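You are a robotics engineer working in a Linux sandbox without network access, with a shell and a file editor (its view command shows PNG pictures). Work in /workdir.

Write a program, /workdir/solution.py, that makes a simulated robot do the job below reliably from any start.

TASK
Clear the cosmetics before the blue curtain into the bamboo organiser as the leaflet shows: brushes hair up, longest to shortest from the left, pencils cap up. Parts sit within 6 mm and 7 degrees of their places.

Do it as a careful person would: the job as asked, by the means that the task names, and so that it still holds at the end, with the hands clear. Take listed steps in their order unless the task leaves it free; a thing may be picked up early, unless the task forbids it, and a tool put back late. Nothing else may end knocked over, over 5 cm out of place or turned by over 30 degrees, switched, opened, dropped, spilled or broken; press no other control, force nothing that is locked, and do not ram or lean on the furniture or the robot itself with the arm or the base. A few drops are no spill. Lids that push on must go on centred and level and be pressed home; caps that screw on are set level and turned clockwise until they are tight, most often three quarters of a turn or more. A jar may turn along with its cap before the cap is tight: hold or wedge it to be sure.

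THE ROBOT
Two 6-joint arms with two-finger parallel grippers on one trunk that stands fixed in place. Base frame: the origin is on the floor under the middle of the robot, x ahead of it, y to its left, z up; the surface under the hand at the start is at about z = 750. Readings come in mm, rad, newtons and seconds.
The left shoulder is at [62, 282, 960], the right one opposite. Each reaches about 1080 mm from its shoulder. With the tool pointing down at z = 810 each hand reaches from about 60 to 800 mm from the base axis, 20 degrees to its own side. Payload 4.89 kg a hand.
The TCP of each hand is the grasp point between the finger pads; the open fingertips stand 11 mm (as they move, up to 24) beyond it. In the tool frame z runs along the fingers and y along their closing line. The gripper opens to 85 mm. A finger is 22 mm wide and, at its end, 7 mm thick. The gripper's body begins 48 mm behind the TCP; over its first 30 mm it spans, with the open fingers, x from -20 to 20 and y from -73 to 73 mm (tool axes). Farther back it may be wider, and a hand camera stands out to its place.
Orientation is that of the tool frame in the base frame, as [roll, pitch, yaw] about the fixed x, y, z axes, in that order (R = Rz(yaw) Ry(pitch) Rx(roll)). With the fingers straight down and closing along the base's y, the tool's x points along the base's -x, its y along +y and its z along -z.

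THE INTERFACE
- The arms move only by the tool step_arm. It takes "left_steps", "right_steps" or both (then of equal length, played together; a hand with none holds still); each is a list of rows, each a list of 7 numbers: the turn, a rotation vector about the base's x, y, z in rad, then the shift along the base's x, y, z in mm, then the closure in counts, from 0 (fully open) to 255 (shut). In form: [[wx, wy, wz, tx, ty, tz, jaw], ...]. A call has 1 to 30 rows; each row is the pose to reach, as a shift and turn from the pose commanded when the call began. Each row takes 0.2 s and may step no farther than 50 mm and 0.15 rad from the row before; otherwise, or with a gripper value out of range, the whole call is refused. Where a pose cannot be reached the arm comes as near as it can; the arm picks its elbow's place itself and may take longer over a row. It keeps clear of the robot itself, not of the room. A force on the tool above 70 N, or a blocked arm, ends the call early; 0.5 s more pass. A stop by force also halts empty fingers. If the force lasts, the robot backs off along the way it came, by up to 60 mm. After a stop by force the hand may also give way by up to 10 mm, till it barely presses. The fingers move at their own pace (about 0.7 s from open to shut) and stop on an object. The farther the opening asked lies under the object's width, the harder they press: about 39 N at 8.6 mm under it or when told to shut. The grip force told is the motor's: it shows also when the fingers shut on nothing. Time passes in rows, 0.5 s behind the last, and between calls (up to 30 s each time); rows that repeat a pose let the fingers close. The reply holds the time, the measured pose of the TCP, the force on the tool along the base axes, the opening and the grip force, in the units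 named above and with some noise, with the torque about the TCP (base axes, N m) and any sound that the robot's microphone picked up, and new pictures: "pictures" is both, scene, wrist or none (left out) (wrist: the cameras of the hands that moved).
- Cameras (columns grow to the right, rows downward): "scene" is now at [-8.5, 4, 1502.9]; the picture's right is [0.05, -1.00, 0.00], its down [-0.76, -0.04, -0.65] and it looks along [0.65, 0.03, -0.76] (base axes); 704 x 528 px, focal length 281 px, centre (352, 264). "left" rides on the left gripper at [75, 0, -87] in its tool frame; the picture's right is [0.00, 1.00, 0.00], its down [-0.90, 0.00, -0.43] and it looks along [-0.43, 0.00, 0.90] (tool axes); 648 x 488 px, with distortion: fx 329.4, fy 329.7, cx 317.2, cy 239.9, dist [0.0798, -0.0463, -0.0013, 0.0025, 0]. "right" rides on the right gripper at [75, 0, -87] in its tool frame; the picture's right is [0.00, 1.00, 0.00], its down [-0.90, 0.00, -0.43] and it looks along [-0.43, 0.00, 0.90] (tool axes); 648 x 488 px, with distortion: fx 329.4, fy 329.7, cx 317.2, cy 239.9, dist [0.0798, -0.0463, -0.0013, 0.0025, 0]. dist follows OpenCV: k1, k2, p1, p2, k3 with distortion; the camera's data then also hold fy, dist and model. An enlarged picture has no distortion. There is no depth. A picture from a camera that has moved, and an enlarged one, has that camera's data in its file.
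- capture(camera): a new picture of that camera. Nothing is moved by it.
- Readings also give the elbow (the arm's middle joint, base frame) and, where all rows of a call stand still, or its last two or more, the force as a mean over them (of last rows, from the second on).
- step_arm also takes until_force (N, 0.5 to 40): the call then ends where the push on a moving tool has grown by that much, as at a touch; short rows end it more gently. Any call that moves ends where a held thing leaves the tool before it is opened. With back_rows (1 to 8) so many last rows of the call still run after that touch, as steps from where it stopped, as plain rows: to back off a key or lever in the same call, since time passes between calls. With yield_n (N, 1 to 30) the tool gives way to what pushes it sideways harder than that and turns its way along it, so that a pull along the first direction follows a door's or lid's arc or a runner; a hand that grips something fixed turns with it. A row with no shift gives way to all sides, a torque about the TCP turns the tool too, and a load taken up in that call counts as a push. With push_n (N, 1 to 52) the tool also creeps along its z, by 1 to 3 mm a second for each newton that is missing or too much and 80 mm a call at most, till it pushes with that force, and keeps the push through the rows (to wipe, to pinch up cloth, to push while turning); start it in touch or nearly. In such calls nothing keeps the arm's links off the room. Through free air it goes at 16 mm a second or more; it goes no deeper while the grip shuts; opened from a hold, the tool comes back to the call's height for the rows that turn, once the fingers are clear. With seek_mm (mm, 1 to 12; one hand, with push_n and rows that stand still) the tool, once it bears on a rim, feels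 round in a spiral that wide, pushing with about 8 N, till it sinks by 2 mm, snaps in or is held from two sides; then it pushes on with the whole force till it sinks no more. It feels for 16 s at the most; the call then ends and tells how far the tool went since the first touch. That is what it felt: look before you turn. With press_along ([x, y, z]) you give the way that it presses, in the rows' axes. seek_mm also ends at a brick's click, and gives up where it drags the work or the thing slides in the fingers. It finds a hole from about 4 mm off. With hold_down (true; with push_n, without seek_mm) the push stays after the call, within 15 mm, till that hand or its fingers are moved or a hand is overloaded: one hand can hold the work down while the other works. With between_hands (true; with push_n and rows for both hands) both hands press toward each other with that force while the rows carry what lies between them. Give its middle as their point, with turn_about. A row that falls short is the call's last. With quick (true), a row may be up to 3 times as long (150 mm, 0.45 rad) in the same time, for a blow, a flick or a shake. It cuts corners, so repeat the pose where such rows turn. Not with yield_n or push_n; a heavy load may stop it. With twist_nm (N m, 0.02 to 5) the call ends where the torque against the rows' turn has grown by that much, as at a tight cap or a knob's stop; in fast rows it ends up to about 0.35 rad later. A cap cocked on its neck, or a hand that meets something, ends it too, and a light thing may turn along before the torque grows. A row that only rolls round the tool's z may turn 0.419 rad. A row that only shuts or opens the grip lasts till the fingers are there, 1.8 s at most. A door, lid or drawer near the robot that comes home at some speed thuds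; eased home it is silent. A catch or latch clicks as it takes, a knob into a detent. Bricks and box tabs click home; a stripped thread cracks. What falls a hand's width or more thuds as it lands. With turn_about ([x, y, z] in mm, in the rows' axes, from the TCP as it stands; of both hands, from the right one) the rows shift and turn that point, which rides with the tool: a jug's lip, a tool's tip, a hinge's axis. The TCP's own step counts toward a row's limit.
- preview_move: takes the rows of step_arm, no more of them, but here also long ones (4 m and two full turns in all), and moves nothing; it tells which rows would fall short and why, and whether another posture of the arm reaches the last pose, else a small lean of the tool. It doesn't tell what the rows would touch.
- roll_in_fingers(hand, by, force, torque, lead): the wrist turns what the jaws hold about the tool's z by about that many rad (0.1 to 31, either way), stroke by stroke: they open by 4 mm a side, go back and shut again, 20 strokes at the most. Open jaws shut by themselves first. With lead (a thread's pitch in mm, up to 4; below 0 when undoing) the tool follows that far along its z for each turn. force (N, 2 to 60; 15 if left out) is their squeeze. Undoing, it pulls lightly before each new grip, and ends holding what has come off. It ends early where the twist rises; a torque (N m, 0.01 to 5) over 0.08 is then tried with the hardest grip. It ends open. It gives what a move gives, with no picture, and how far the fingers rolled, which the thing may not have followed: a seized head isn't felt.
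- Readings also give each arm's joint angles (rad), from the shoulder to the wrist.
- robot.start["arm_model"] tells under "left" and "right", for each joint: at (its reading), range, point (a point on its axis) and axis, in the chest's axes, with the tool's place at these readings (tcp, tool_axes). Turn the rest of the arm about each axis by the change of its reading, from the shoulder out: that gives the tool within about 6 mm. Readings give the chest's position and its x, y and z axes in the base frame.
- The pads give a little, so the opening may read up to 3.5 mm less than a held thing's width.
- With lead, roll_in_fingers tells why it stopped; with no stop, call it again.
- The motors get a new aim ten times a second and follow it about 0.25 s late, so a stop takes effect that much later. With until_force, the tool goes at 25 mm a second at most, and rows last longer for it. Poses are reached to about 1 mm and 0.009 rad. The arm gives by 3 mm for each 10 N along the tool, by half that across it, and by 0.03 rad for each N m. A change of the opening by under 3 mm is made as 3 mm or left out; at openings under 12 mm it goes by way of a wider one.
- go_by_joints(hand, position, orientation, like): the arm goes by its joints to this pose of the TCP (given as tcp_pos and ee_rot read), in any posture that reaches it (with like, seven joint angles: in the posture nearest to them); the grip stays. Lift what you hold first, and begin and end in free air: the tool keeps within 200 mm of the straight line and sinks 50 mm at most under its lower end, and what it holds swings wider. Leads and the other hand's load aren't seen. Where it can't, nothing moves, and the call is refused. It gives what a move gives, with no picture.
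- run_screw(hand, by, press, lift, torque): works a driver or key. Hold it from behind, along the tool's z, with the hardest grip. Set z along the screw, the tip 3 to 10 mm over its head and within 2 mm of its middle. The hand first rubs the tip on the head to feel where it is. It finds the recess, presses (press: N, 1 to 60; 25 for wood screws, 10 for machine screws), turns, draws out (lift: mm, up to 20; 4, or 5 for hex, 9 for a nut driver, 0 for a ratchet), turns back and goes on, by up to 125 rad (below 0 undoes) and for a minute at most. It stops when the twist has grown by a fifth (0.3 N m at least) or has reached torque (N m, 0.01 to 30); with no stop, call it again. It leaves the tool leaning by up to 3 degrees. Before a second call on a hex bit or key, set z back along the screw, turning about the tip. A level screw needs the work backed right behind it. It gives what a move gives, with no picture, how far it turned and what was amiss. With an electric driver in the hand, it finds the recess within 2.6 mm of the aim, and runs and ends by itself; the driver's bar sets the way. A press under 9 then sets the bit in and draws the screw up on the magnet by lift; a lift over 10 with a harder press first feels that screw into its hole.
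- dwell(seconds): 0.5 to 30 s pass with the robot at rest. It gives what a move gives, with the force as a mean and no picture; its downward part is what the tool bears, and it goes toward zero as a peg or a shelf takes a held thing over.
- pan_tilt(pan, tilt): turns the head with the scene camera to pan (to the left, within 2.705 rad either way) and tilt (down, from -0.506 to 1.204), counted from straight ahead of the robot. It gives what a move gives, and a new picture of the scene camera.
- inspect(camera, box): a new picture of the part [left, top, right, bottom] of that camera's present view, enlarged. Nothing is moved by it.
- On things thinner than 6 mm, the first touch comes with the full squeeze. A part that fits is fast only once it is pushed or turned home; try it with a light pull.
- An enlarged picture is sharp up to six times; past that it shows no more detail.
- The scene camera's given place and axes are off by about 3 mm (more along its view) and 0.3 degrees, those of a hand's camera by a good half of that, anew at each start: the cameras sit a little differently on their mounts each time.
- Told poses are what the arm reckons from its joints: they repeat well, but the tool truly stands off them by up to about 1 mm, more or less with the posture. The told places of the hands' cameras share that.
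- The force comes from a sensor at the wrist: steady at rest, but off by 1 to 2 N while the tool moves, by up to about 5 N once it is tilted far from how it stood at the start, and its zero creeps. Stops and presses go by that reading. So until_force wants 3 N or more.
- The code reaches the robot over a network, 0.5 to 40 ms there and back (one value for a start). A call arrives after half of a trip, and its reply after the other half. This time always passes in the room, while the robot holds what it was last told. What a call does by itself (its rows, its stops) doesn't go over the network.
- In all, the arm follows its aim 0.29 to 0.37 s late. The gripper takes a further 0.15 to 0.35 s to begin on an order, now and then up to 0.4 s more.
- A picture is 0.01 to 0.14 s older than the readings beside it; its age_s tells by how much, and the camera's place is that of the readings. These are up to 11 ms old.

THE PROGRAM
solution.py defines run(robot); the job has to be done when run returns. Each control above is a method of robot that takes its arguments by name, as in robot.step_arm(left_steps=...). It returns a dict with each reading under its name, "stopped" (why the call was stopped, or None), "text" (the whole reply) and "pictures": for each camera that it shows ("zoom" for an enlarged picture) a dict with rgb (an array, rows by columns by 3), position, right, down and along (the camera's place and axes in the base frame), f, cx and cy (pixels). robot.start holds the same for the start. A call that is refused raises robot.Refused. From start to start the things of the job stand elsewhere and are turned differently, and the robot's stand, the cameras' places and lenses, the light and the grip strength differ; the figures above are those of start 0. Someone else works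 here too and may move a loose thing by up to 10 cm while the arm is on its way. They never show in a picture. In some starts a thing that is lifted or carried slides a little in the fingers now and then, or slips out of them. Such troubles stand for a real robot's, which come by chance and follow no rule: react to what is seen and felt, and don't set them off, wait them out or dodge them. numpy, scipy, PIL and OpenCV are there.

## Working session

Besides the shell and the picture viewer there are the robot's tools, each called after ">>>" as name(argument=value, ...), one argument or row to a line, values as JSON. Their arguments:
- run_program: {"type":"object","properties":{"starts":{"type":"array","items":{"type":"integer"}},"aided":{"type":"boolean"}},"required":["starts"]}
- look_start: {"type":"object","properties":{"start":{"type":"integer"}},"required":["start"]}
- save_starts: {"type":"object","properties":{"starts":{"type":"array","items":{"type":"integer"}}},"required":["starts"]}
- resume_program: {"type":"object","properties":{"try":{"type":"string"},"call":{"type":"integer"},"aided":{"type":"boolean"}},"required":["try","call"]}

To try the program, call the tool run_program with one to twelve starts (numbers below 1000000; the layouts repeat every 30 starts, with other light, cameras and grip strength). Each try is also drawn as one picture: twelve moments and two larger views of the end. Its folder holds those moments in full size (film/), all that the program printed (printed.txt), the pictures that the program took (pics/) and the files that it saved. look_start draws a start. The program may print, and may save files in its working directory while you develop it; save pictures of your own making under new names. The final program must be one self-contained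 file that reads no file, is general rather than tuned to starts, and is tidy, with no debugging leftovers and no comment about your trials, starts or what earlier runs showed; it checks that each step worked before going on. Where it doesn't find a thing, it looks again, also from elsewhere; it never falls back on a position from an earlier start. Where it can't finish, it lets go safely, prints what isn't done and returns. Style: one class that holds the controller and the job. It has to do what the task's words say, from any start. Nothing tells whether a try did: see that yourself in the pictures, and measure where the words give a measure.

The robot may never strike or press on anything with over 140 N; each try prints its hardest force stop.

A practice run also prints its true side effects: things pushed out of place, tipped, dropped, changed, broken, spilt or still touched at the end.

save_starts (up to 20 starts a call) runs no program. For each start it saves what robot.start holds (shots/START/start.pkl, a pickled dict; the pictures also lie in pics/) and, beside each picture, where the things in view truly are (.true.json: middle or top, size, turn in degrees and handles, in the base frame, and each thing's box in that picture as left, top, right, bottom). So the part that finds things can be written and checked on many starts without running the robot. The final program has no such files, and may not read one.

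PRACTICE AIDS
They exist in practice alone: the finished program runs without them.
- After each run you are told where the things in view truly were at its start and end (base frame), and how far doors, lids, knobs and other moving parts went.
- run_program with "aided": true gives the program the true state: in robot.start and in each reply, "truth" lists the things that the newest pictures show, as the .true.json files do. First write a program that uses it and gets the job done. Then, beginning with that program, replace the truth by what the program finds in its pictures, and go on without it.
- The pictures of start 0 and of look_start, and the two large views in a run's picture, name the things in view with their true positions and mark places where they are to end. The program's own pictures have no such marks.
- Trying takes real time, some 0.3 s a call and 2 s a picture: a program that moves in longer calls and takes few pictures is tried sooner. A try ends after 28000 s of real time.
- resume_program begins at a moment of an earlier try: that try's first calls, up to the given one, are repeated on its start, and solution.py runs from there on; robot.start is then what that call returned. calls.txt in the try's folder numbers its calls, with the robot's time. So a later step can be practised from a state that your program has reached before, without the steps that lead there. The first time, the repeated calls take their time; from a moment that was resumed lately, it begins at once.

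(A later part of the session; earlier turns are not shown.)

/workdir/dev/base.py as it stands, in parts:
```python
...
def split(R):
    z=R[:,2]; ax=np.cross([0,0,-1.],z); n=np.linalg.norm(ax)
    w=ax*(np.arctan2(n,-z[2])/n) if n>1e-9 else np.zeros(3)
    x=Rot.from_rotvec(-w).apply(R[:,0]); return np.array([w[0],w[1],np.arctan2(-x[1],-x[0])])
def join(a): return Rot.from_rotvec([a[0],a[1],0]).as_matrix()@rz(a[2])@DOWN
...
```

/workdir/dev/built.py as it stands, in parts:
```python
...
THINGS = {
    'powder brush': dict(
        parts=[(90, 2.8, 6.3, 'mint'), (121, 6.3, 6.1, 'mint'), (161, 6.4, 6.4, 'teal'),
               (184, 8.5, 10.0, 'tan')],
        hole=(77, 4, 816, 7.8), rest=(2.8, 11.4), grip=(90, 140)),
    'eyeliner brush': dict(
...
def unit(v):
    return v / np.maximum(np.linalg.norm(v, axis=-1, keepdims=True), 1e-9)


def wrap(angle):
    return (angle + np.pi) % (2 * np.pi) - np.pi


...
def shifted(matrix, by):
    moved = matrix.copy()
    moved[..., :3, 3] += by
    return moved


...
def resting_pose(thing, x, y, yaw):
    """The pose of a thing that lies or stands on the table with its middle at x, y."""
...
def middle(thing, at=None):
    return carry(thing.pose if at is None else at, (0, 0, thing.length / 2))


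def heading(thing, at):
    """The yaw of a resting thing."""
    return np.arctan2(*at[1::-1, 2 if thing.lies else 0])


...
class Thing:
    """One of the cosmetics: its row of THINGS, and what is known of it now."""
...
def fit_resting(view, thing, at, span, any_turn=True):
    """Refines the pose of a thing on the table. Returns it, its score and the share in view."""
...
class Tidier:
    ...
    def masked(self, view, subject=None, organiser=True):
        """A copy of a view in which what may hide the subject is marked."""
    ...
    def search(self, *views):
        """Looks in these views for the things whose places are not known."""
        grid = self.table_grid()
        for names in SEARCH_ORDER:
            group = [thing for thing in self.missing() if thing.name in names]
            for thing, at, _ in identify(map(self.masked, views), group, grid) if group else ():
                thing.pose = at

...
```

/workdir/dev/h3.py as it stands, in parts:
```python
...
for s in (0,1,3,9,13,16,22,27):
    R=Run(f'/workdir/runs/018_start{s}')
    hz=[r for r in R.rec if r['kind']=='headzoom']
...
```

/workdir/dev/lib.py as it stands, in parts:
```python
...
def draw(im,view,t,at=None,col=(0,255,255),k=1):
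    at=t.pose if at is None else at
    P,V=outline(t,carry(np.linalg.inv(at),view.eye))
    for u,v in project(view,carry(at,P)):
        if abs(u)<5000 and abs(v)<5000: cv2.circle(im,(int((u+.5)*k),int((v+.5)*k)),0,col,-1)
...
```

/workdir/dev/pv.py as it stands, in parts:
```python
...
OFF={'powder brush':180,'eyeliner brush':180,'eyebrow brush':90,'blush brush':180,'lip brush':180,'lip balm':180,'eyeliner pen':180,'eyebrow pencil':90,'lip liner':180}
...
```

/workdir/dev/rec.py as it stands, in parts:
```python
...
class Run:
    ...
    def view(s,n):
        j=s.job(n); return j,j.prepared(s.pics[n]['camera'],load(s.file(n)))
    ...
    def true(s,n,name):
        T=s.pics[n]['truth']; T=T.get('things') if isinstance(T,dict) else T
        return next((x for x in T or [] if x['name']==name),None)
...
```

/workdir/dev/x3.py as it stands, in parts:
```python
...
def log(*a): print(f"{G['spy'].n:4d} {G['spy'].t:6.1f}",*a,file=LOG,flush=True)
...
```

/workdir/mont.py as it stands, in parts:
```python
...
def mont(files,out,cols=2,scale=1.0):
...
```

View /workdir/pics/a.png

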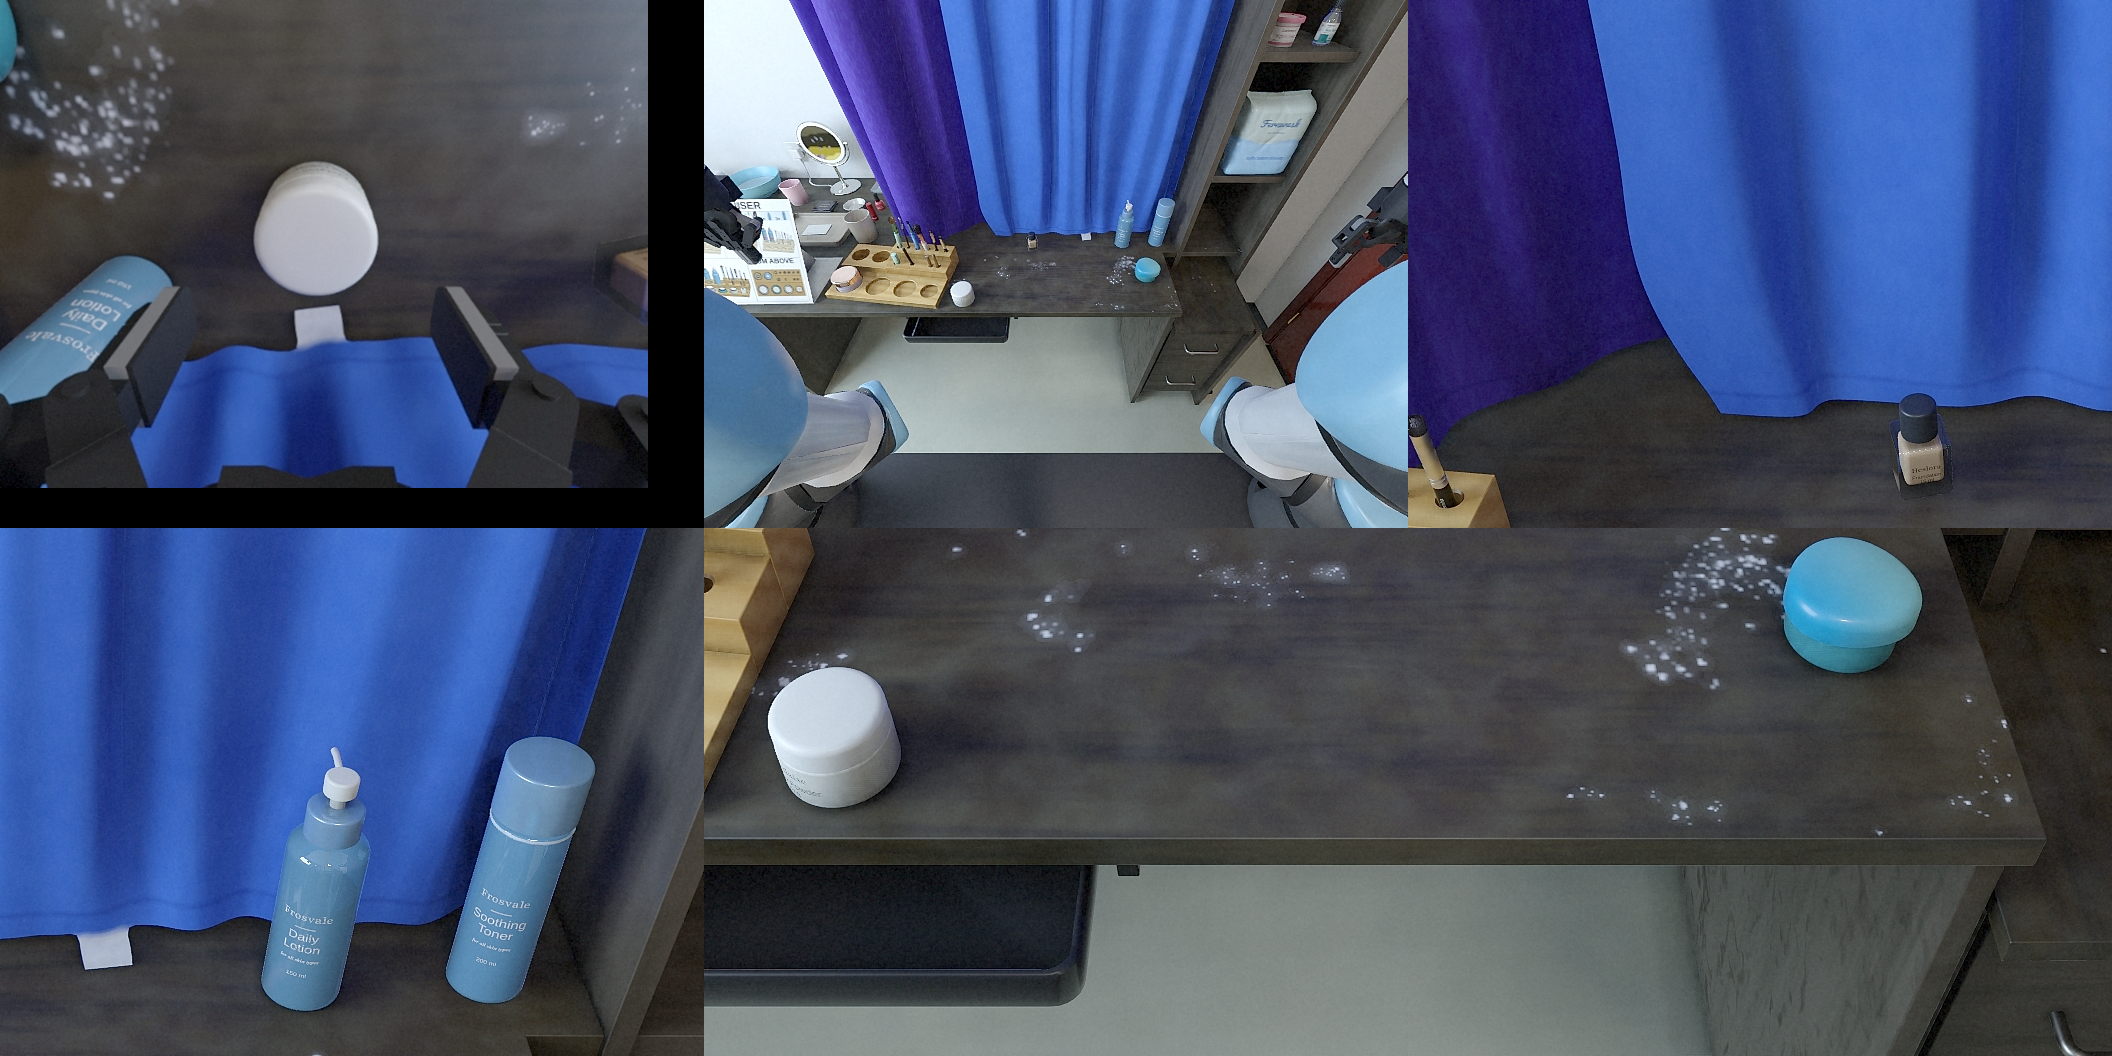

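```bash
cd /workdir && cat > dev/seq.py <<'EOF'
import sys,re,glob
AB={'powder brush':'pow','eyeliner brush':'eyl','eyebrow brush':'ebb','blush brush':'blu','lip brush':'lpb','eyeshadow brush':'shd','lip balm':'lbm','eyeliner pen':'pen','eyebrow pencil':'pcl','lip liner':'lin','toner bottle':'ton','lotion pump bottle':'lot','face cream jar':'crm','cleansing balm jar':'blm','face powder jar':'pwj','foundation bottle':'fnd'}
for d in sorted(glob.glob(sys.argv[1]),key=lambda d:int(d.split('start')[1])):
    out=[]
    for l in open(d+'/log.txt'):
        for k,v in AB.items(): l=l.replace(k,v)
        w=l.split()
        if len(w)<3 or not w[0].isdigit(): continue
        if w[2]=='PLAN':
            if len(sys.argv)>2 and w[3]==sys.argv[2]: break
            if w[5]=='None': out.append(f'{w[3]}:NOPLAN')
            else:
                m=re.search(r"\('(\w+)', '(\w)",l); ferry='None)' not in l
                out.append(f"{w[0]}:{w[3]}"+(f"<{m[1]}/{m[2]}" if ferry else ''))
        elif w[2] in('GRASP','INSERT') and w[4]=='False': out.append('!'+w[2][0])
        elif w[2] in('LOSE',): out.append('LOSE-'+w[3])
        elif w[2] in('SURVEY','NOROUTE','MEASURE_ORGANISER','CHECK_HOLES'): out.append(w[2][:4].lower())
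        elif 'left the' in l: out.append('SLIP')
        elif 'heard' in l: out.append(re.search(r'heard: ([a-z ]+)',l)[1].upper())
    print(d.split('start')[1],' '.join(out))
EOF
python3 dev/seq.py 'runs/018_*' ton
```

```text
0 meas surv 62:pow 103:eyl 124:ebb<fnd/l 138:ebb<ebb/l 153:ebb 172:blu<blu/r 188:blu 219:lpb<lpb/l 235:lpb 255:shd<shd/l 270:shd 289:lbm<lbm/l 304:lbm 323:pen<pen/l 338:pen pcl:NOPLAN 358:lin
1 meas surv 69:pow<pow/l 86:pow 105:eyl !I 154:eyl !G 157:eyl !I 205:eyl !G 208:eyl 228:ebb<ebb/l 243:ebb 261:blu<blu/r 277:blu 298:lpb<lpb/l 314:lpb 333:shd<shd/l 348:shd 367:lbm<lbm/l 383:lbm 401:pen<pen/l 416:pen 436:pcl<pcl/l 451:pcl 471:lin
3 meas surv 60:pow 94:eyl 115:ebb<fnd/l !G 118:ebb<fnd/l !G 121:ebb<fnd/l !G 124:ebb<fnd/l !G 127:ebb<fnd/l !G 130:ebb<fnd/l !G 133:ebb<fnd/l !G 136:ebb<fnd/l !G 139:ebb<fnd/l !G 142:ebb<fnd/l !G 145:ebb<fnd/l !G 148:ebb<fnd/l !G 151:blu<blu/l 167:blu !I 209:blu 240:lpb<lpb/l 256:lpb 276:shd<shd/l 291:shd 310:lbm<lin/l 325:lbm<lin/l 340:lbm<lin/l 355:lbm<lin/l 370:lbm<lin/l 385:lbm<lin/l POP SNAP 400:lbm<lin/l 415:lbm<lin/l 430:lbm<lin/l 445:lbm<lin/l 460:lbm<lin/l 475:lbm<lin/l 490:pen<pen/l 505:pen 525:pcl<pcl/l 540:pcl 560:lin
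5 meas surv 58:pow<pow/l 75:pow 95:eyl 122:ebb<fnd/l 136:ebb<ebb/l 152:ebb 171:blu<blu/r 187:blu 208:lpb<lpb/r 224:lpb 246:shd<shd/l 261:shd 280:lbm<lbm/l 295:lbm 313:pen 333:pcl<pcl/l 348:pcl 368:lin
9 meas surv 65:pow !I 110:pow 144:eyl 165:ebb<ebb/l 180:ebb 198:blu<blu/l !G 202:blu<blu/l !G 205:blu<blu/l !G 208:blu<blu/l !G 211:blu<blu/l 226:blu !G 229:blu !I 273:blu !I 317:blu 336:lpb<lpb/l 352:lpb 371:shd<shd/l 386:shd 406:lbm 425:pen<pen/l 441:pen 461:pcl<pcl/l 476:pcl 496:lin
13 meas surv 62:pow 81:eyl 102:ebb<ebb/l 117:ebb 136:blu<blu/r 152:blu !I 196:blu !I 240:blu !I 282:blu !I 325:blu !I 367:blu 386:lpb<lpb/l 402:lpb 422:shd<shd/l 437:shd 457:lbm<lbm/l 472:lbm 491:pen 511:pcl<pcl/r 528:pcl 549:lin
16 meas surv 67:pow 89:eyl 110:ebb<ebb/l 125:ebb 156:blu<blu/r 172:blu 199:lpb<lpb/l 215:lpb 235:shd<shd/l 250:shd 269:lbm 288:pen 308:pcl<pcl/l 323:pcl 343:lin
19 meas surv 62:pow<pow/l 79:pow 105:eyl 126:ebb<ebb/l 141:ebb 159:blu<blu/r 175:blu !I 219:blu 249:lpb<lpb/l 264:lpb 283:shd<shd/l 298:shd 324:lbm<lbm/l 339:lbm 357:pen 377:pcl<pcl/l 392:pcl SLIP !I LOSE-pcl surv 412:pcl 431:lin
22 meas surv 66:pow 94:eyl<eyl/l 110:eyl 130:ebb<ebb/l 145:ebb 164:blu<blu/r 180:blu !I 224:blu 243:lpb<lpb/l 259:lpb 279:shd<shd/l 294:shd 314:lbm<lbm/l 329:lbm 347:pen<pen/l 362:pen 382:pcl<pcl/r 399:pcl 420:lin
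25 noro meas surv 55:pow 96:eyl 117:ebb<ebb/l 132:ebb 161:blu<lpb/l 177:blu<blu/l 192:blu 211:lpb 232:shd<shd/l 247:shd 266:lbm<lbm/l 281:lbm 300:pen<pen/l 316:pen 337:pcl<pcl/l 352:pcl 372:lin
27 noro meas surv 64:pow 84:eyl !I 132:eyl !I 175:eyl 195:ebb<ebb/l 210:ebb !I 251:ebb 270:blu<blu/l 286:blu 321:lpb<lpb/l 337:lpb 356:shd<shd/l 371:shd 391:lbm<lbm/l 406:lbm 425:pen 446:pcl<pcl/l 461:pcl 481:lin
28 meas surv 59:pow<pow/l 76:pow !I 125:pow !I 176:pow !I 226:pow !I 274:pow !I 324:pow !I 374:pow 401:eyl !I 450:eyl !G 453:eyl<shd/l 469:eyl !I 517:eyl 537:ebb<ebb/l 552:ebb 570:blu<blu/r 586:blu !I 630:blu 649:lpb<lpb/r 665:lpb 687:shd 707:lbm<lbm/l 722:lbm 740:pen 760:pcl<pcl/l 776:pcl 796:lin<lin/l 811:lin
```

```bash
cd /workdir/runs && cat > ../dev/ctx.sh <<'EOF'
#!/bin/bash
# ctx.sh RUN from to
d=$1; [ -d /workdir/runs/$d ] || d=018_start$1
echo "== $1 $2-$3"; awk -v a=$2 -v b=$3 '$1>=a && $1<=b' /workdir/runs/$d/log.txt | grep -v "stop stopped in row [0-9]* ([a-z]* hand): the force" | grep -v "(7, False)" | sed -E 's/^ *([0-9]+) +[0-9.]+ +/\1 /' | cut -c1-${4:-170}
EOF
chmod +x ../dev/ctx.sh; ../dev/ctx.sh 13 152 178; ../dev/ctx.sh 13 367 386; ../dev/ctx.sh 22 180 200;  ../dev/ctx.sh 3 115 121; ../dev/ctx.sh 9 198 205
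```

```text
== 13 152-178
152 LAY_DOWN blush brush None w 17.2 25.1
152 PLAN blush brush -> ('blush brush', 'left', 'room 8.0 gap 25', array([541.2, -91.3, 777.2, -89.5, -28.5,   0. ]), None) 0.1s
156 fit_resting blush brush (8, False) d [ 0.  -1.3  2.3] score 0.66 share 1.00 true-est [1.1 2.  0. ] tilt 89 yaw 91.0
157 fit_resting blush brush (1.5, False) d [ 0.  -0.2  0.3] score 0.61 share 1.00 true-est [1.3 2.3 0. ] tilt 89 yaw 91.0
160 feel (4.5, 4.0) False left to go [-0.2 -0.4  0.5] F [ 0.3 -2.  -1.5]
161 feel (0.8,) True left to go [-0.3 -0.2  2.1] F [-0.1 -2.1 -0.9]
163 GRASP blush brush True w 13.5 25.1
166 fit_held blush brush () d [-0.   0.8  1.9] score 0.67 share 0.65 true-est [ 0.5 -0.4 -4.1] tilt 0 yaw -150.0
166 organiser [ 0.1 -0.2  0.3] yaw -0.7 sup 0.84 [510.7 314.6  -0.6]
168 feel (1.0, 4.0) False left to go [ 0.1  0.3 -0.8] F [-2.1 -2.1 -2. ]
169 feel (4.0, 7.0) False left to go [-0.   0.4  1. ] F [-2.1 -2.7 -0.6]
170 feel (0.8, 3.0) True left to go [-0.1  0.3  9. ] F [-1.2 -2.7 -1.3]
172 fit_held blush brush () d [ 0.  -0.6  0.1] score 0.66 share 0.60 true-est [-0.1 -0.4 -3.7] tilt 0 yaw -150.0
172 organiser [ 0.2 -0.1  0.1] yaw -0.5 sup 0.78 [510.9 314.5  -0.5]
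174 feel (1.0, 4.0) False left to go [-0.2 -0.2 -0.4] F [-2.  -2.5 -2.1]
175 feel (4.0, 7.0) False left to go [-0.2  0.3  0.9] F [-2.8 -4.3 -1.3]
176 feel (0.8, 3.0) True left to go [-0.3  0.2  8.9] F [-1.6 -3.1 -1.5]
178 fit_held blush brush () d [ 0.   0.2 -0. ] score 0.66 share 0.63 true-est [ 0.2 -0.3 -3.9] tilt 0 yaw -150.0
178 organiser [-0.3 -0.  -0. ] yaw 0.3 sup 0.79 [510.6 314.5  -0.5]
== 13 367-386
367 LAY_DOWN blush brush None w 25.7 25.1
367 PLAN blush brush -> ('blush brush', 'left', 'room 8.0 gap 25', array([541.2, -91.3, 777.2, -89.5, -28.5,   0. ]), None) 0.1s
369 fit_resting blush brush (8, False) d [-0.  -1.1 -5.2] score 0.66 share 1.00 true-est [ 0.9 -0.5  0. ] tilt 89 yaw 90.0
370 fit_resting blush brush (1.5, False) d [-0. -0.  0.] score 0.61 share 1.00 true-est [ 0.9 -0.5  0. ] tilt 89 yaw 90.0
373 feel (4.5, 4.0) False left to go [-0.2  0.3 -0.1] F [-0.1 -2.2 -2. ]
374 feel (0.8,) True left to go [ 0.2 -0.   2.3] F [-0.3 -2.3 -1.5]
376 GRASP blush brush True w 13.5 25.1
379 fit_held blush brush () d [-0.   0.6  1.6] score 0.66 share 0.63 true-est [ 0.2  0.1 -1.2] tilt 1 yaw -150.0
379 organiser [ 0.  -0.1 -0.1] yaw -0.1 sup 0.77 [510.6 314.5  -0.4]
381 feel (1.0, 4.0) False left to go [0.4 0.4 0.7] F [-2.1 -2.5 -1.9]
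382 feel (4.0, 7.0) False left to go [-0.6 -0.  -0. ] F [-2.3 -2.8 -2.6]
383 feel (0.8, 3.0) True left to go [-0.7 -0.2  5.4] F [-1.9 -2.2 -2.1]
384 RELEASE blush brush foot [-0.2  0.2  0.5] lean [-0.3 -0.3]
384 INSERT blush brush True w 21.4 25.1
386 fit_leaning blush brush () d [ 7.8  0.6 -0.4] score 0.61 share 1.00 true-est [-5.5 -3.4  0.7] tilt 0 yaw -150.0
386 WITHDRAW blush brush None w 21.4 25.1
386 PLAN lip brush -> ('lip brush', 'left', 'room 8.0 gap 17', array([ 481.2, -326.2,  774.9,  -21.7,    0. ,    0. ]), array([541.2, -79.7, 753.4])) 0.1s
== 22 180-200
180 LAY_DOWN blush brush None w 17.2 24.8
180 PLAN blush brush -> ('blush brush', 'left', 'room 8.0 gap 25', array([ 562.4, -135.1,  777.2,  -29.8,  -28.5,    0. ]), None) 0.4s
184 fit_resting blush brush (8, False) d [-0.   0.7 -4. ] score 0.66 share 1.00 true-est [-0.3 -0.3  0. ] tilt 89 yaw 150.0
185 fit_resting blush brush (1.5, False) d [-0.   0.1 -0.8] score 0.62 share 1.00 true-est [ 0.4 -0.7  0. ] tilt 89 yaw 150.0
188 feel (4.5, 4.0) False left to go [-0.1  0.3  0.5] F [ 0.1 -0.7  0.7]
189 feel (0.8,) True left to go [-0.3  0.3  3.2] F [0.5 0.  1.2]
191 GRASP blush brush True w 13.6 24.8
194 fit_held blush brush () d [0.  0.6 4.2] score 0.68 share 0.61 true-est [-0.2 -1.  -4.7] tilt 0 yaw -150.0
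194 organiser [-0.1 -0.1  0.3] yaw -0.3 sup 0.83 [561.9 315.6   0.2]
196 feel (1.0, 4.0) False left to go [-0.2  0.4  0.2] F [ 1.2 -1.8  0.1]
197 feel (4.0, 7.0) False left to go [-0.5 -0.5  0.5] F [ 0.9 -1.9  3.4]
198 feel (0.8, 3.0) True left to go [-0.9 -0.7  8.5] F [ 1.1 -1.   1.6]
200 fit_held blush brush () d [ 0.  -0.2  0.2] score 0.69 share 0.62 true-est [ 0.1 -0.6 -4.2] tilt 1 yaw -150.0
200 organiser [ 0.2 -0.1  0. ] yaw 0.7 sup 0.80 [562.1 315.5   0.3]
== 3 115-121
115 fit_leaning eyeliner brush () d [ 5.8  1.6 -0.2] score 0.74 share 1.00 true-est [-10.7   0.3   1.3] tilt 4 yaw 180.0
115 WITHDRAW eyeliner brush None w 12.8 85.2
115 PLAN eyebrow brush -> ('foundation bottle', 'left', 'room 5.6 gap 48', array([792.4,  32.5, 792. , -82.6,  14.2,   0. ]), array([602.,  98., 782.])) 0.6s
118 fit_resting foundation bottle (8, False) d [-0.2 -0.1  0. ] score 0.82 share 0.32 true-est [-0.2 -0.4 -5. ] tilt 0 yaw -84.0
118 GRASP foundation bottle False w 48.0 85.2
118 PLAN eyebrow brush -> ('foundation bottle', 'left', 'room 5.6 gap 48', array([792.4,  32.5, 792. , -82.6,  14.2,   0. ]), array([602.,  98., 782.])) 0.6s
121 fit_resting foundation bottle (8, True) d [-0.2 -0.4  0. ] score 0.82 share 0.31 true-est [-0.2 -0.1 -5. ] tilt 0 yaw -84.0
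121 GRASP foundation bottle False w 48.0 85.2
121 PLAN eyebrow brush -> ('foundation bottle', 'left', 'room 5.6 gap 48', array([792.4,  32.5, 792. , -82.6,  14.2,   0. ]), array([602.,  98., 782.])) 0.6s
== 9 198-205
198 fit_leaning eyebrow brush () d [-0.   0.2 -0. ] score 0.73 share 1.00 true-est [0.7 0.4 1.3] tilt 0 yaw -180.0
198 WITHDRAW eyebrow brush None w 17.1 85.1
198 PLAN blush brush -> ('blush brush', 'left', 'room 2.0 gap 25', array([ 808.6, -188.4,  777.1,  -19.6,   17.1,    0. ]), array([652.1, -30. , 757. ])) 0.2s
201 fit_resting blush brush (8, False) d [ 0.1 -0.5 12. ] score 0.62 share 0.78 true-est [-10.1   3.7   0. ] tilt 89 yaw 160.0
201 fit_resting blush brush (8, False) d [ 0.  -0.   0.1] score 0.62 share 0.78 true-est [-10.2   3.7   0. ] tilt 89 yaw 160.0
202 fit_resting blush brush (1.5, False) d [-0.  -0.1 -0.1] score 0.58 share 0.78 true-est [-10.1   3.8   0. ] tilt 89 yaw 160.0
202 GRASP blush brush False w 25.1 85.1
202 PLAN blush brush -> ('blush brush', 'left', 'room 2.2 gap 25', array([ 807.8, -188.8,  777.1,  -19.6,   17.1,    0. ]), array([652.1, -30. , 757. ])) 0.2s
204 fit_resting blush brush (8, False) d [ 0.1  0.6 10.9] score 0.59 share 0.85 true-est [-20.6   6.9   0. ] tilt 89 yaw 160.0
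204 fit_resting blush brush (8, False) d [-0. -0.  0.] score 0.59 share 0.85 true-est [-20.6   6.9   0. ] tilt 89 yaw 160.0
205 fit_resting blush brush (1.5, False) d [-0.   0.1  0. ] score 0.56 share 0.86 true-est [-20.6   6.8   0. ] tilt 89 yaw 160.0
205 GRASP blush brush False w 25.1 85.1
205 PLAN blush brush -> ('blush brush', 'left', 'room 4.0 gap 25', array([ 806.4, -187.5,  777.1,  -19.3,   17.1,   -0. ]), array([652.1, -30. , 757. ])) 0.1s
```

```bash
cd /workdir && cat > dev/h4.py <<'EOF'
from rec import *
# list zoom fits of a thing
name=sys.argv[1]
for d in sorted(glob.glob('/workdir/runs/018_*')):
    R=Run(d); seen=set(); out=[]
    for r in R.rec:
        if r['kind']=='fit_resting' and r['name']==name and r['args'][1] in(1.5,8):
            j=R.pics[r['pic']]; cam=j['camera']; rot=j['readings'][cam+'_ee_rot']; key=(r['args'][1],cam,tuple(np.round(np.array(j['readings'][cam+'_tcp_pos'])/25)))
            if key in seen: continue
            seen.add(key); tilt=np.degrees(np.arccos(-Rotation.from_euler('xyz',rot).as_matrix()[2,2]))
            out.append(f"{r['pic']}{'z' if r['args'][1]<2 else ''}/t{tilt:.0f}/{r['out'][1]:.2f}/{r['out'][2]:.1f}")
    print(d.split('start')[1],*out[:12])
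EOF
python3 dev/h4.py 'lotion pump bottle'; python3 dev/h4.py 'cleansing balm jar'
```

```text
0 61/t0/0.59/1.0 62z/t0/0.52/1.0 408/t60/0.41/0.7 409z/t60/0.38/0.7 411/t0/0.64/1.0 412z/t0/0.58/1.0 1510/t60/0.44/0.7 1511z/t60/0.39/0.7
1 57/t0/0.64/1.0 58z/t0/0.58/1.0 492/t60/0.42/0.6 493z/t60/0.38/0.6
13 60/t0/0.54/0.9 62z/t0/0.50/0.9 589/t60/0.41/0.7 590z/t60/0.35/0.7 592/t0/0.58/1.0 593z/t0/0.51/1.0
16 55/t0/0.51/0.7 57z/t0/0.47/0.7 363/t60/0.44/0.3 389/t0/0.61/0.8 390z/t0/0.56/0.8
19 54/t0/0.67/0.5 57z/t0/0.61/0.5 60/t0/0.63/0.9 61z/t0/0.56/0.9 485/t61/0.39/0.7 486z/t61/0.34/0.7 495/t60/0.37/0.7 496z/t60/0.34/0.7
22 59/t0/0.58/0.7 61z/t0/0.52/0.7 459/t60/0.42/0.7 460z/t60/0.38/0.7 464/t0/0.62/1.0 465z/t0/0.58/1.0 469/t61/0.41/0.7 470z/t61/0.39/0.7
25 51/t0/0.58/1.0 55z/t0/0.50/1.0 404/t0/0.62/1.0 405z/t0/0.57/1.0 407/t0/0.59/1.0 408z/t0/0.54/1.0 597/t60/0.42/0.7 598z/t60/0.39/0.7
27 54/t0/0.61/1.0 55z/t0/0.56/1.0 522/t72/0.41/0.6 523z/t72/0.39/0.6 1668/t0/0.58/1.0 1669z/t0/0.52/1.0
28 52/t0/0.56/1.0 55z/t0/0.49/1.0 840/t0/0.56/1.0 841z/t0/0.49/1.0 953/t60/0.38/0.7 954z/t60/0.36/0.7 989/t60/0.39/0.7 990z/t60/0.37/0.7
3 54/t0/0.59/1.0 55z/t0/0.53/1.0 641/t60/0.32/0.7 689/t60/0.33/0.7 1474/t60/0.36/0.7 1511z/t60/0.32/0.7
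5 52/t0/0.57/1.0 55z/t0/0.49/1.0 424/t60/0.33/0.7 432/t0/0.59/1.0 433z/t0/0.51/1.0
9 60/t0/0.59/1.0 61z/t0/0.51/1.0 517/t60/0.37/0.7 518z/t60/0.34/0.7 617/t61/0.36/0.7
0 43/t0/0.80/0.8 46z/t0/0.64/0.8 967/t0/0.70/0.8 968z/t0/0.59/0.8 1011/t0/0.83/1.0 1012z/t0/0.78/1.0
1 40/t0/0.80/1.0 41z/t0/0.69/1.0 1121/t0/0.61/1.0 1122z/t0/0.51/1.0 2598/t0/0.66/1.0 2599z/t0/0.57/1.0
13 52/t0/0.85/0.9 53z/t0/0.77/1.0 1149/t0/0.68/0.8 1150z/t0/0.56/0.9 1346/t0/0.84/0.9 1347z/t0/0.75/0.9 1543/t0/0.82/0.9 1544z/t0/0.68/0.9 1740/t0/0.81/0.9 1741z/t0/0.63/1.0 2267/t14/0.59/1.0 2268z/t14/0.51/1.0
16 46/t0/0.74/0.9 49z/t0/0.57/1.0 513/t0/0.69/1.0 514z/t0/0.60/1.0 559/t0/0.82/1.0 560z/t0/0.70/1.0 757/t0/0.83/1.0 758z/t0/0.72/1.0 951/t0/0.83/1.0 952z/t0/0.70/1.0 1421/t14/0.59/1.0 1422z/t14/0.51/1.0
19 49/t0/0.84/0.9 50z/t0/0.74/0.9 983/t29/0.35/0.9 984z/t29/0.36/0.9 988/t0/0.83/0.9 989z/t0/0.74/0.9
22 47/t0/0.73/0.9 49z/t0/0.56/0.9 599/t0/0.67/1.0 600z/t0/0.58/1.0 646/t0/0.83/1.0 647z/t0/0.72/1.0 801/t0/0.83/0.9 802z/t0/0.69/0.9 953/t0/0.83/0.9 954z/t0/0.73/0.9 1156/t15/0.59/1.0 1157z/t15/0.48/1.0
25 47/t0/0.83/0.9 48z/t0/0.75/1.0 717/t0/0.66/1.0 718z/t0/0.54/1.0 762/t0/0.84/1.0 763z/t0/0.74/1.0 1157/t0/0.68/1.0 1158z/t0/0.55/1.0 1792/t0/0.80/1.0 1793z/t0/0.71/1.0 1890/t14/0.57/1.0 1891z/t14/0.47/1.0
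27 42/t0/0.73/0.9 45z/t0/0.57/1.0 859/t0/0.60/0.9 860z/t0/0.49/0.9 904/t0/0.84/0.9 905z/t0/0.75/1.0 1014/t0/0.84/1.0 1015z/t0/0.75/1.0 1732/t0/0.74/1.0 1734z/t0/0.58/1.0 1929/t0/0.66/1.0 1930z/t0/0.55/1.0
28 43/t0/0.70/0.9 45z/t0/0.53/0.9 1476/t29/0.53/1.0 1477z/t29/0.47/1.0 1559/t0/0.82/1.0 1560z/t0/0.73/1.0 1766/t29/0.49/1.0 1767z/t29/0.38/1.0
3 41/t0/0.81/0.9 44z/t0/0.66/0.9 813/t0/0.68/1.0 814z/t0/0.58/1.0 856/t1/0.81/1.0 857z/t1/0.69/1.0 1223/t0/0.82/1.0 1224z/t0/0.70/1.0 1581/t14/0.58/1.0 1582z/t14/0.49/1.0 1717/t0/0.73/1.0 1718z/t0/0.59/1.0
5 43/t0/0.75/0.8 45z/t0/0.56/0.9 576/t14/0.62/1.0 577z/t14/0.55/1.0 620/t0/0.76/1.0 621z/t0/0.58/1.0 818/t0/0.81/1.0 819z/t0/0.73/1.0
9 64/t0/0.70/1.0 65z/t0/0.54/1.0 652/t14/0.54/1.0 653z/t14/0.46/1.0 963/t0/0.74/1.0 964z/t0/0.55/1.0
```

```bash
cd /workdir && cat > dev/h5.py <<'EOF'
from rec import *
name=sys.argv[1]; ims=[]
for a in sys.argv[2:]:
    s,n=a.split(':'); n=int(n); R=Run(('/workdir/runs/018_start'+s) if '_' not in s else '/workdir/runs/'+s); j,v=R.view(n); t=j.by[name]; x=R.true(n,name)
    yaw=np.radians(x['yaw']+OFF.get(name,90)); at=resting_pose(t,*x['centre'][:2],yaw)
    im=R.im(n,g=.8); draw(im,v,t,at); cv2.putText(im,a,(4,16),0,.55,(255,255,255)); ims.append(im)
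mont(ims,'/workdir/pics/a.png',min(3,len(ims)))
EOF
python3 dev/h5.py 'lotion pump bottle' 0:408 0:409 19:496 3:1511 27:523 0:412
```

```text
(no output)
```

View /workdir/pics/a.png

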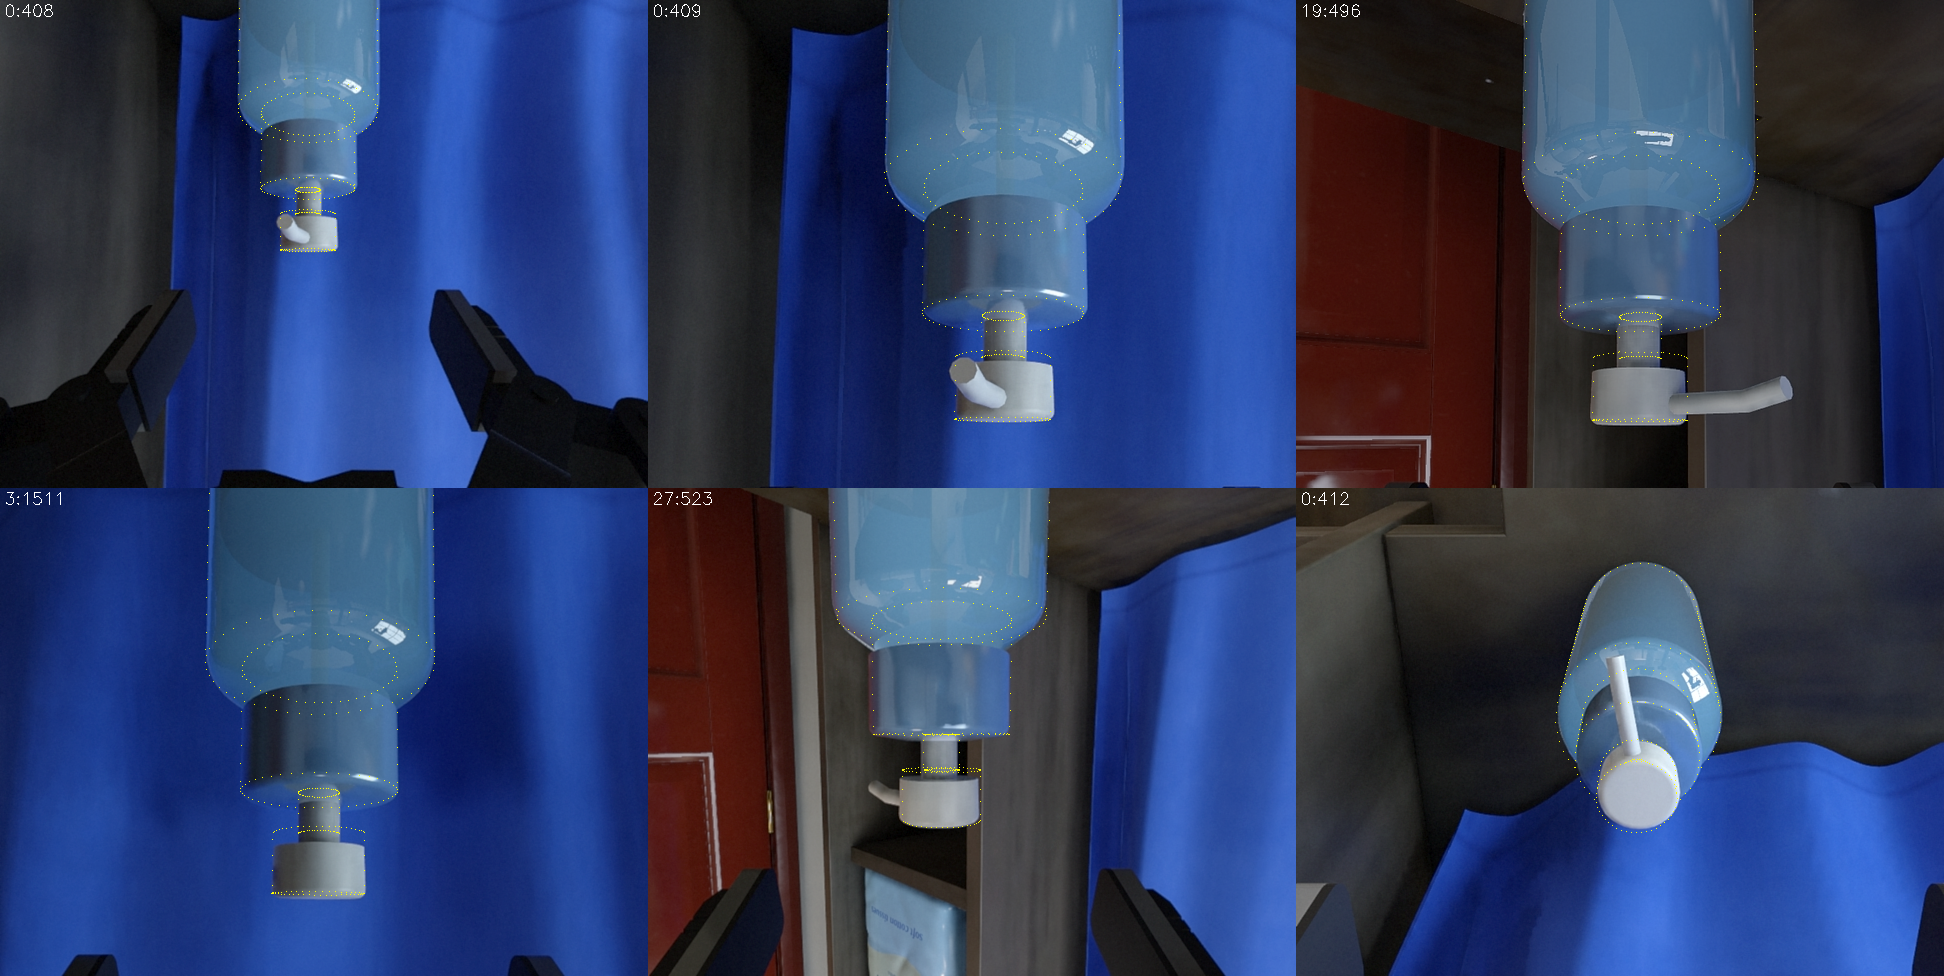

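```bash
cd /workdir && python3 dev/h5.py 'cleansing balm jar' 19:984 28:1767 9:653 13:2268 0:968 0:1012
```

```text
(no output)
```

View /workdir/pics/a.png

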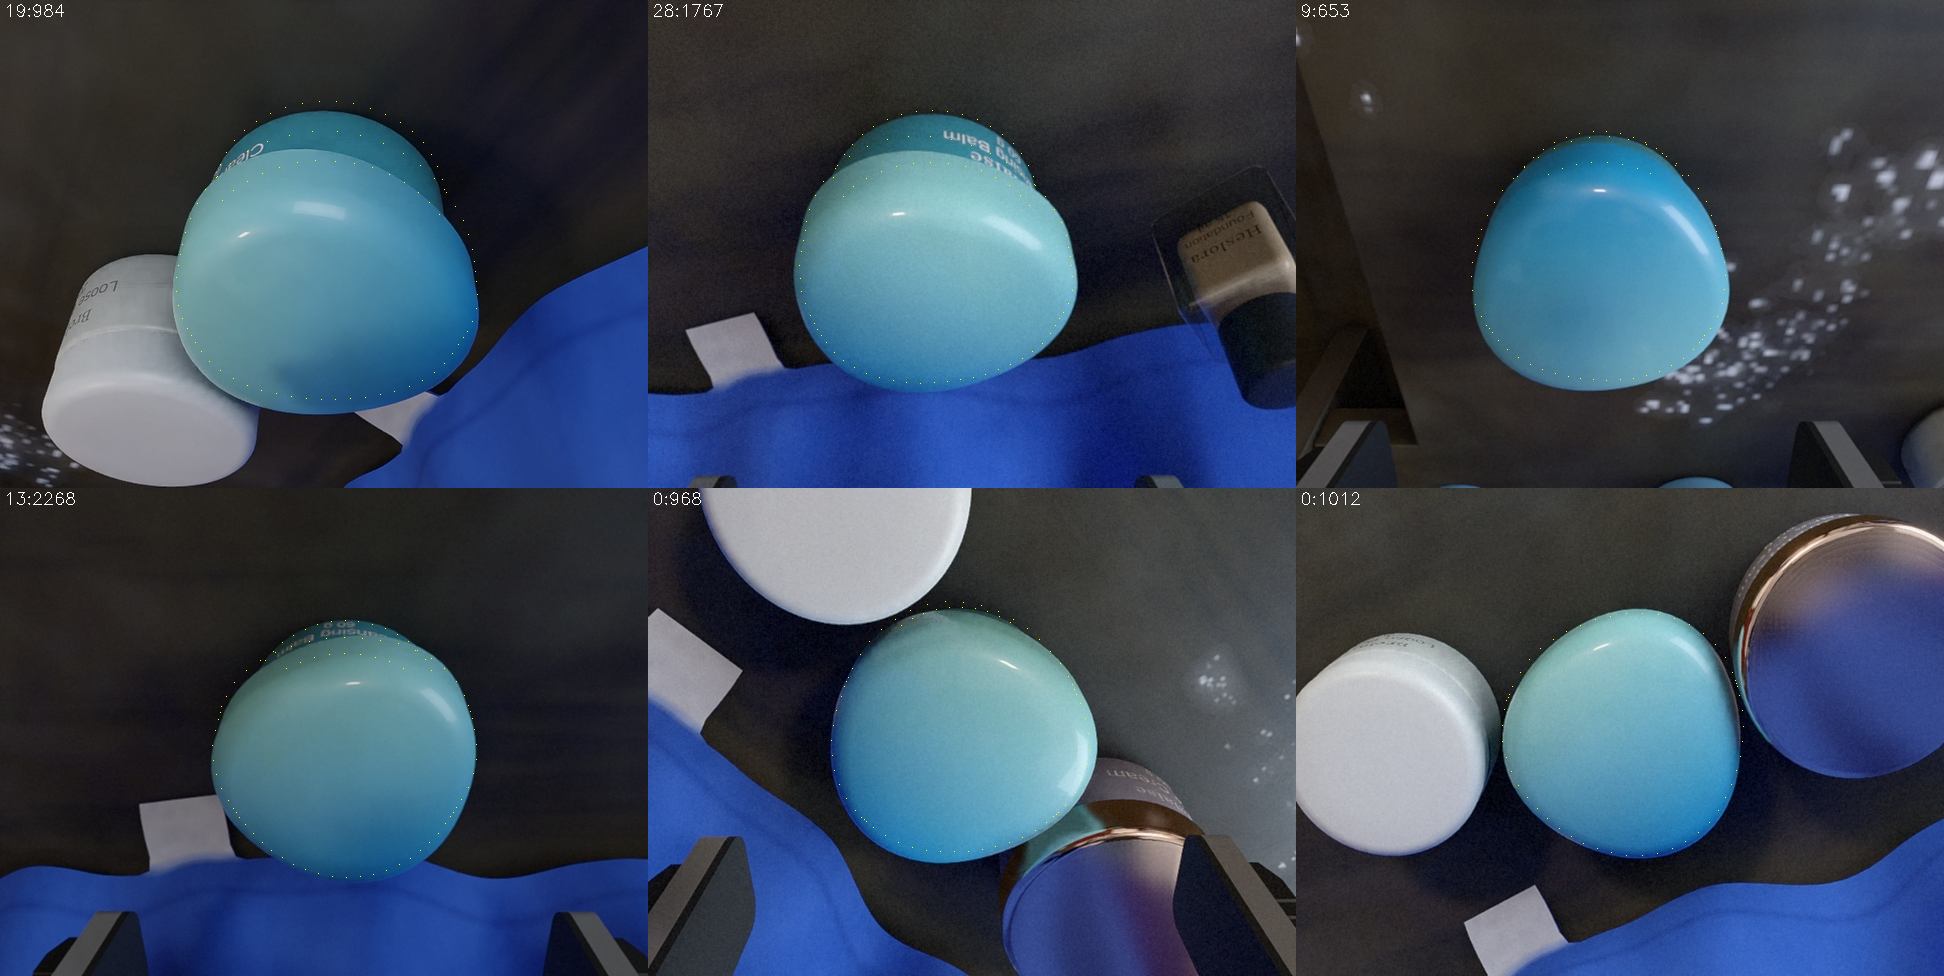

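```bash
cd /workdir && cat dev/pv.py | head -30; cat > dev/bench.py <<'EOF'
from rec import *
import random
def cases(name,span=1.5,runs='/workdir/runs/018_*',most=40):
    out=[]
    for d in sorted(glob.glob(runs)):
        R=Run(d); seen=set()
        for r in R.rec:
            if r['kind']=='fit_resting' and r['name']==name and r['args'][1]==span:
                p=R.pics[r['pic']]; cam=p['camera']; x=R.true(r['pic'],name)
                key=(cam,tuple(np.round(np.array(p['readings'][cam+'_tcp_pos'])/30)))
                if key in seen or not x or p['things'][name][2]: continue
                if (abs(x['tilt']-89)>2.5 if 'rest' in THINGS[name] else x['tilt']>1): continue
                seen.add(key); out.append((R,r,x))
    random.seed(1); random.shuffle(out); res=[]
    for R,r,x in out[:most]:
        j,v=R.view(r['pic']); t=j.by[name]
        if t.pose is None: t.pose=r['args'][0]
        res.append(SimpleNamespace(view=j.masked(v,t),x=x,r=r,tag=f"{R.dir.split('start')[1]}:{r['pic']}",R=R,j=j))
    return res
def true_pose(t,x,off=0):
    yaw=np.radians(x['yaw']+OFF.get(t.name,90)); c=np.array(x['centre'][:2])+off*np.array([np.cos(yaw),np.sin(yaw)])*t.lies
    return resting_pose(t,*c,yaw)
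CAPOFF={'lip balm':3.0,'eyeliner pen':2.3,'eyebrow pencil':2.3,'lip liner':2.6}
def err(t,x,at):
    tp=true_pose(t,x,CAPOFF.get(t.name,0)); e=middle(t,at)-middle(t,tp)
    return np.r_[e@tp[:3,2],e@tp[:3,1],np.degrees(wrap(heading(t,at)-heading(t,tp)))] if t.lies else np.r_[e[:2],0]
EOF
cat > dev/h6.py <<'EOF'
from bench import *
for name in sys.argv[1:] or THINGS:
    C=cases(name); t=Thing(name); E=[];S=[]; rng=np.random.default_rng(0)
    for c in C:
        at=shifted(true_pose(t,c.x,CAPOFF.get(name,0)),np.r_[rng.uniform(-1.2,1.2,2),0])
        at,score,share=max((fit_resting(c.view,t,at,s,False) for s in (1.5,7)),key=lambda f:f[1]); e=err(t,c.x,at)
        if not t.lies:
            w=unit((middle(t,at)-c.view.eye)[:2]); e=np.r_[e[:2]@w,e[0]*-w[1]+e[1]*w[0],0]
        E.append(e); S.append(score); c.e=e; c.s=score; c.share=share
    if not C: continue
    E=np.array(E); m=np.median(E,0)
    print(name,len(C),'med',m,'mad',1.5*np.median(np.abs(E-m),0),'score %.2f %.2f'%(min(S),np.median(S)),*[f'| {c.tag} {c.e[:2]} {c.s:.2f}/{c.share:.1f}' for c in C if np.abs(c.e-m)[:2].max()>2.2][:5])
EOF
export OMP_NUM_THREADS=1 OPENBLAS_NUM_THREADS=1; time python3 dev/h6.py
```

```text
import numpy as np, cv2, json, glob
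def load(f):
    p=json.load(open(f.replace('.png','.json')))
    for k in ('position','right','down','along'): p[k]=np.array(p[k],float)
    p['rgb']=cv2.imread(f)[:,:,::-1].copy(); return p
def proj(p,P):
    d=np.asarray(P,float)-p['position']
    z=d@p['along']; x=d@p['right']/z; y=d@p['down']/z
    if p.get('dist') is not None:
        k1,k2,p1,p2,k3=p['dist']; r=np.minimum(x*x+y*y,2.0); g=1+k1*r+k2*r*r+k3*r**3
        x,y=x*g+2*p1*x*y+p2*(r+2*x*x),y*g+p1*(r+2*y*y)+2*p2*x*y
    return np.stack([x*p['f']+p['cx'],y*p.get('fy',p['f'])+p['cy']],-1)
def ray(p,uv):
    uv=np.asarray(uv,float).reshape(-1,1,2)
    K=np.array([[p['f'],0,p['cx']],[0,p.get('fy',p['f']),p['cy']],[0,0,1]])
    n=cv2.undistortPoints(uv,K,np.array(p.get('dist') if p.get('dist') is not None else [0,0,0,0,0],float)).reshape(-1,2)
    return n[:,:1]*p['right']+n[:,1:]*p['down']+p['along']
def onz(p,uv,z):
    r=ray(p,uv); return p['position']+r*((z-p['position'][2])/r[:,2:3])
def tri(ps,uvs):
    A=np.zeros((3,3));b=np.zeros(3)
    for p,uv in zip(ps,uvs):
        r=ray(p,uv)[0]; r/=np.linalg.norm(r); M=np.eye(3)-np.outer(r,r); A+=M; b+=M@p['position']
    return np.linalg.solve(A,b)
def ortho(p,x0,x1,y0,y1,z,res):
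    xs=np.arange(x1,x0,-res); ys=np.arange(y1,y0,-res)
    X,Y=np.meshgrid(xs,ys,indexing='ij'); uv=proj(p,np.stack([X,Y,np.full_like(X,z,dtype=float)],-1)).astype(np.float32)
    return cv2.remap(p['rgb'],uv[...,0],uv[...,1],cv2.INTER_LINEAR)
def grid(im,x1,y1,res,step,ox=0,oy=0):
    im=im.copy()
powder brush 28 med [ 0.29 -0.36  0.06] mad [1.29 0.71 0.29] score 0.65 0.69 | 13:50 [-2.27 -0.92] 0.71/1.0
eyeliner brush 27 med [ 1.16 -0.13 -4.77] mad [0.43 0.8  0.1 ] score 0.36 0.65 | 1:211 [-2.05 -5.63] 0.36/0.9
eyebrow brush 36 med [-0.73 -1.02  0.34] mad [3.29 2.46 0.65] score 0.07 0.14 | 9:168 [4.19 1.93] 0.10/0.9 | 27:198 [-5.29 -2.79] 0.08/0.8 | 0:156 [ 2.76 -8.62] 0.12/0.7 | 5:39 [-0.34  1.44] 0.79/1.0 | 27:213 [-4.18 -7.49] 0.10/0.9
blush brush 38 med [0.03 0.1  0.07] mad [2.38 0.74 0.39] score 0.59 0.62 | 0:193 [ 2.7  -0.12] 0.63/1.0 | 16:53 [-2.7  -0.42] 0.59/1.0 | 16:177 [ 2.23 -0.32] 0.62/1.0 | 27:49 [-3.35 -0.36] 0.64/0.8 | 28:591 [3.2  0.57] 0.61/1.0
lip brush 36 med [-0.58  0.09 -0.1 ] mad [0.61 0.58 0.26] score 0.60 0.66
eyeshadow brush 2 med [-2.28  2.23 -2.81] mad [9.9  6.1  0.36] score 0.16 0.17 | 28:691 [4.32 6.3 ] 0.16/0.9 | 27:374 [-8.88 -1.84] 0.18/0.9
lip balm 34 med [-0.94  0.25  4.11] mad [0.96 0.56 0.51] score 0.11 0.79 | 0:307 [0.56 2.52] 0.18/1.0 | 5:298 [1.52 0.69] 0.76/1.0 | 27:409 [16.52  4.26] 0.65/0.8 | 25:284 [-5.59 -0.37] 0.73/1.0 | 28:725 [-5.79 -0.09] 0.80/1.0
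eyeliner pen 30 med [0.81 0.23 3.33] mad [0.99 0.41 0.38] score 0.57 0.69 | 22:366 [-5.07  1.12] 0.73/1.0
eyebrow pencil 36 med [-0.1  -0.02  2.95] mad [0.97 0.71 0.58] score 0.38 0.54 | 5:352 [-0.96 -4.98] 0.38/1.0 | 19:412 [-5.33 -0.41] 0.56/1.0 | 19:415 [-5.32  0.09] 0.57/1.0
lip liner 27 med [-0.61  0.09  1.18] mad [0.51 0.49 0.35] score 0.09 0.62 | 3:564 [-16.67  -1.19] 0.09/0.9 | 28:814 [ 1.69 -0.56] 0.54/1.0
toner bottle 24 med [-0.33 -0.23  0.  ] mad [1.35 0.52 0.  ] score 0.45 0.56 | 0:381 [-2.74 -0.34] 0.57/0.5
lotion pump bottle 35 med [-0.87  0.16  0.  ] mad [0.76 0.56 0.  ] score 0.32 0.51 | 22:465 [1.34 0.86] 0.58/1.0
face cream jar 33 med [ 0.79 -0.33  0.  ] mad [0.45 0.47 0.  ] score 0.57 0.68 | 5:44 [0.94 1.98] 0.70/0.9
cleansing balm jar 40 med [1.37 0.13 0.  ] mad [0.62 0.69 0.  ] score 0.36 0.58
face powder jar 29 med [-0.03 -0.22  0.  ] mad [0.9  0.52 0.  ] score 0.43 0.55
foundation bottle 29 med [-0.16  0.07  0.  ] mad [0.9  0.72 0.  ] score 0.50 0.65
real	0m40.932s
user	0m39.222s
sys	0m1.131s
```

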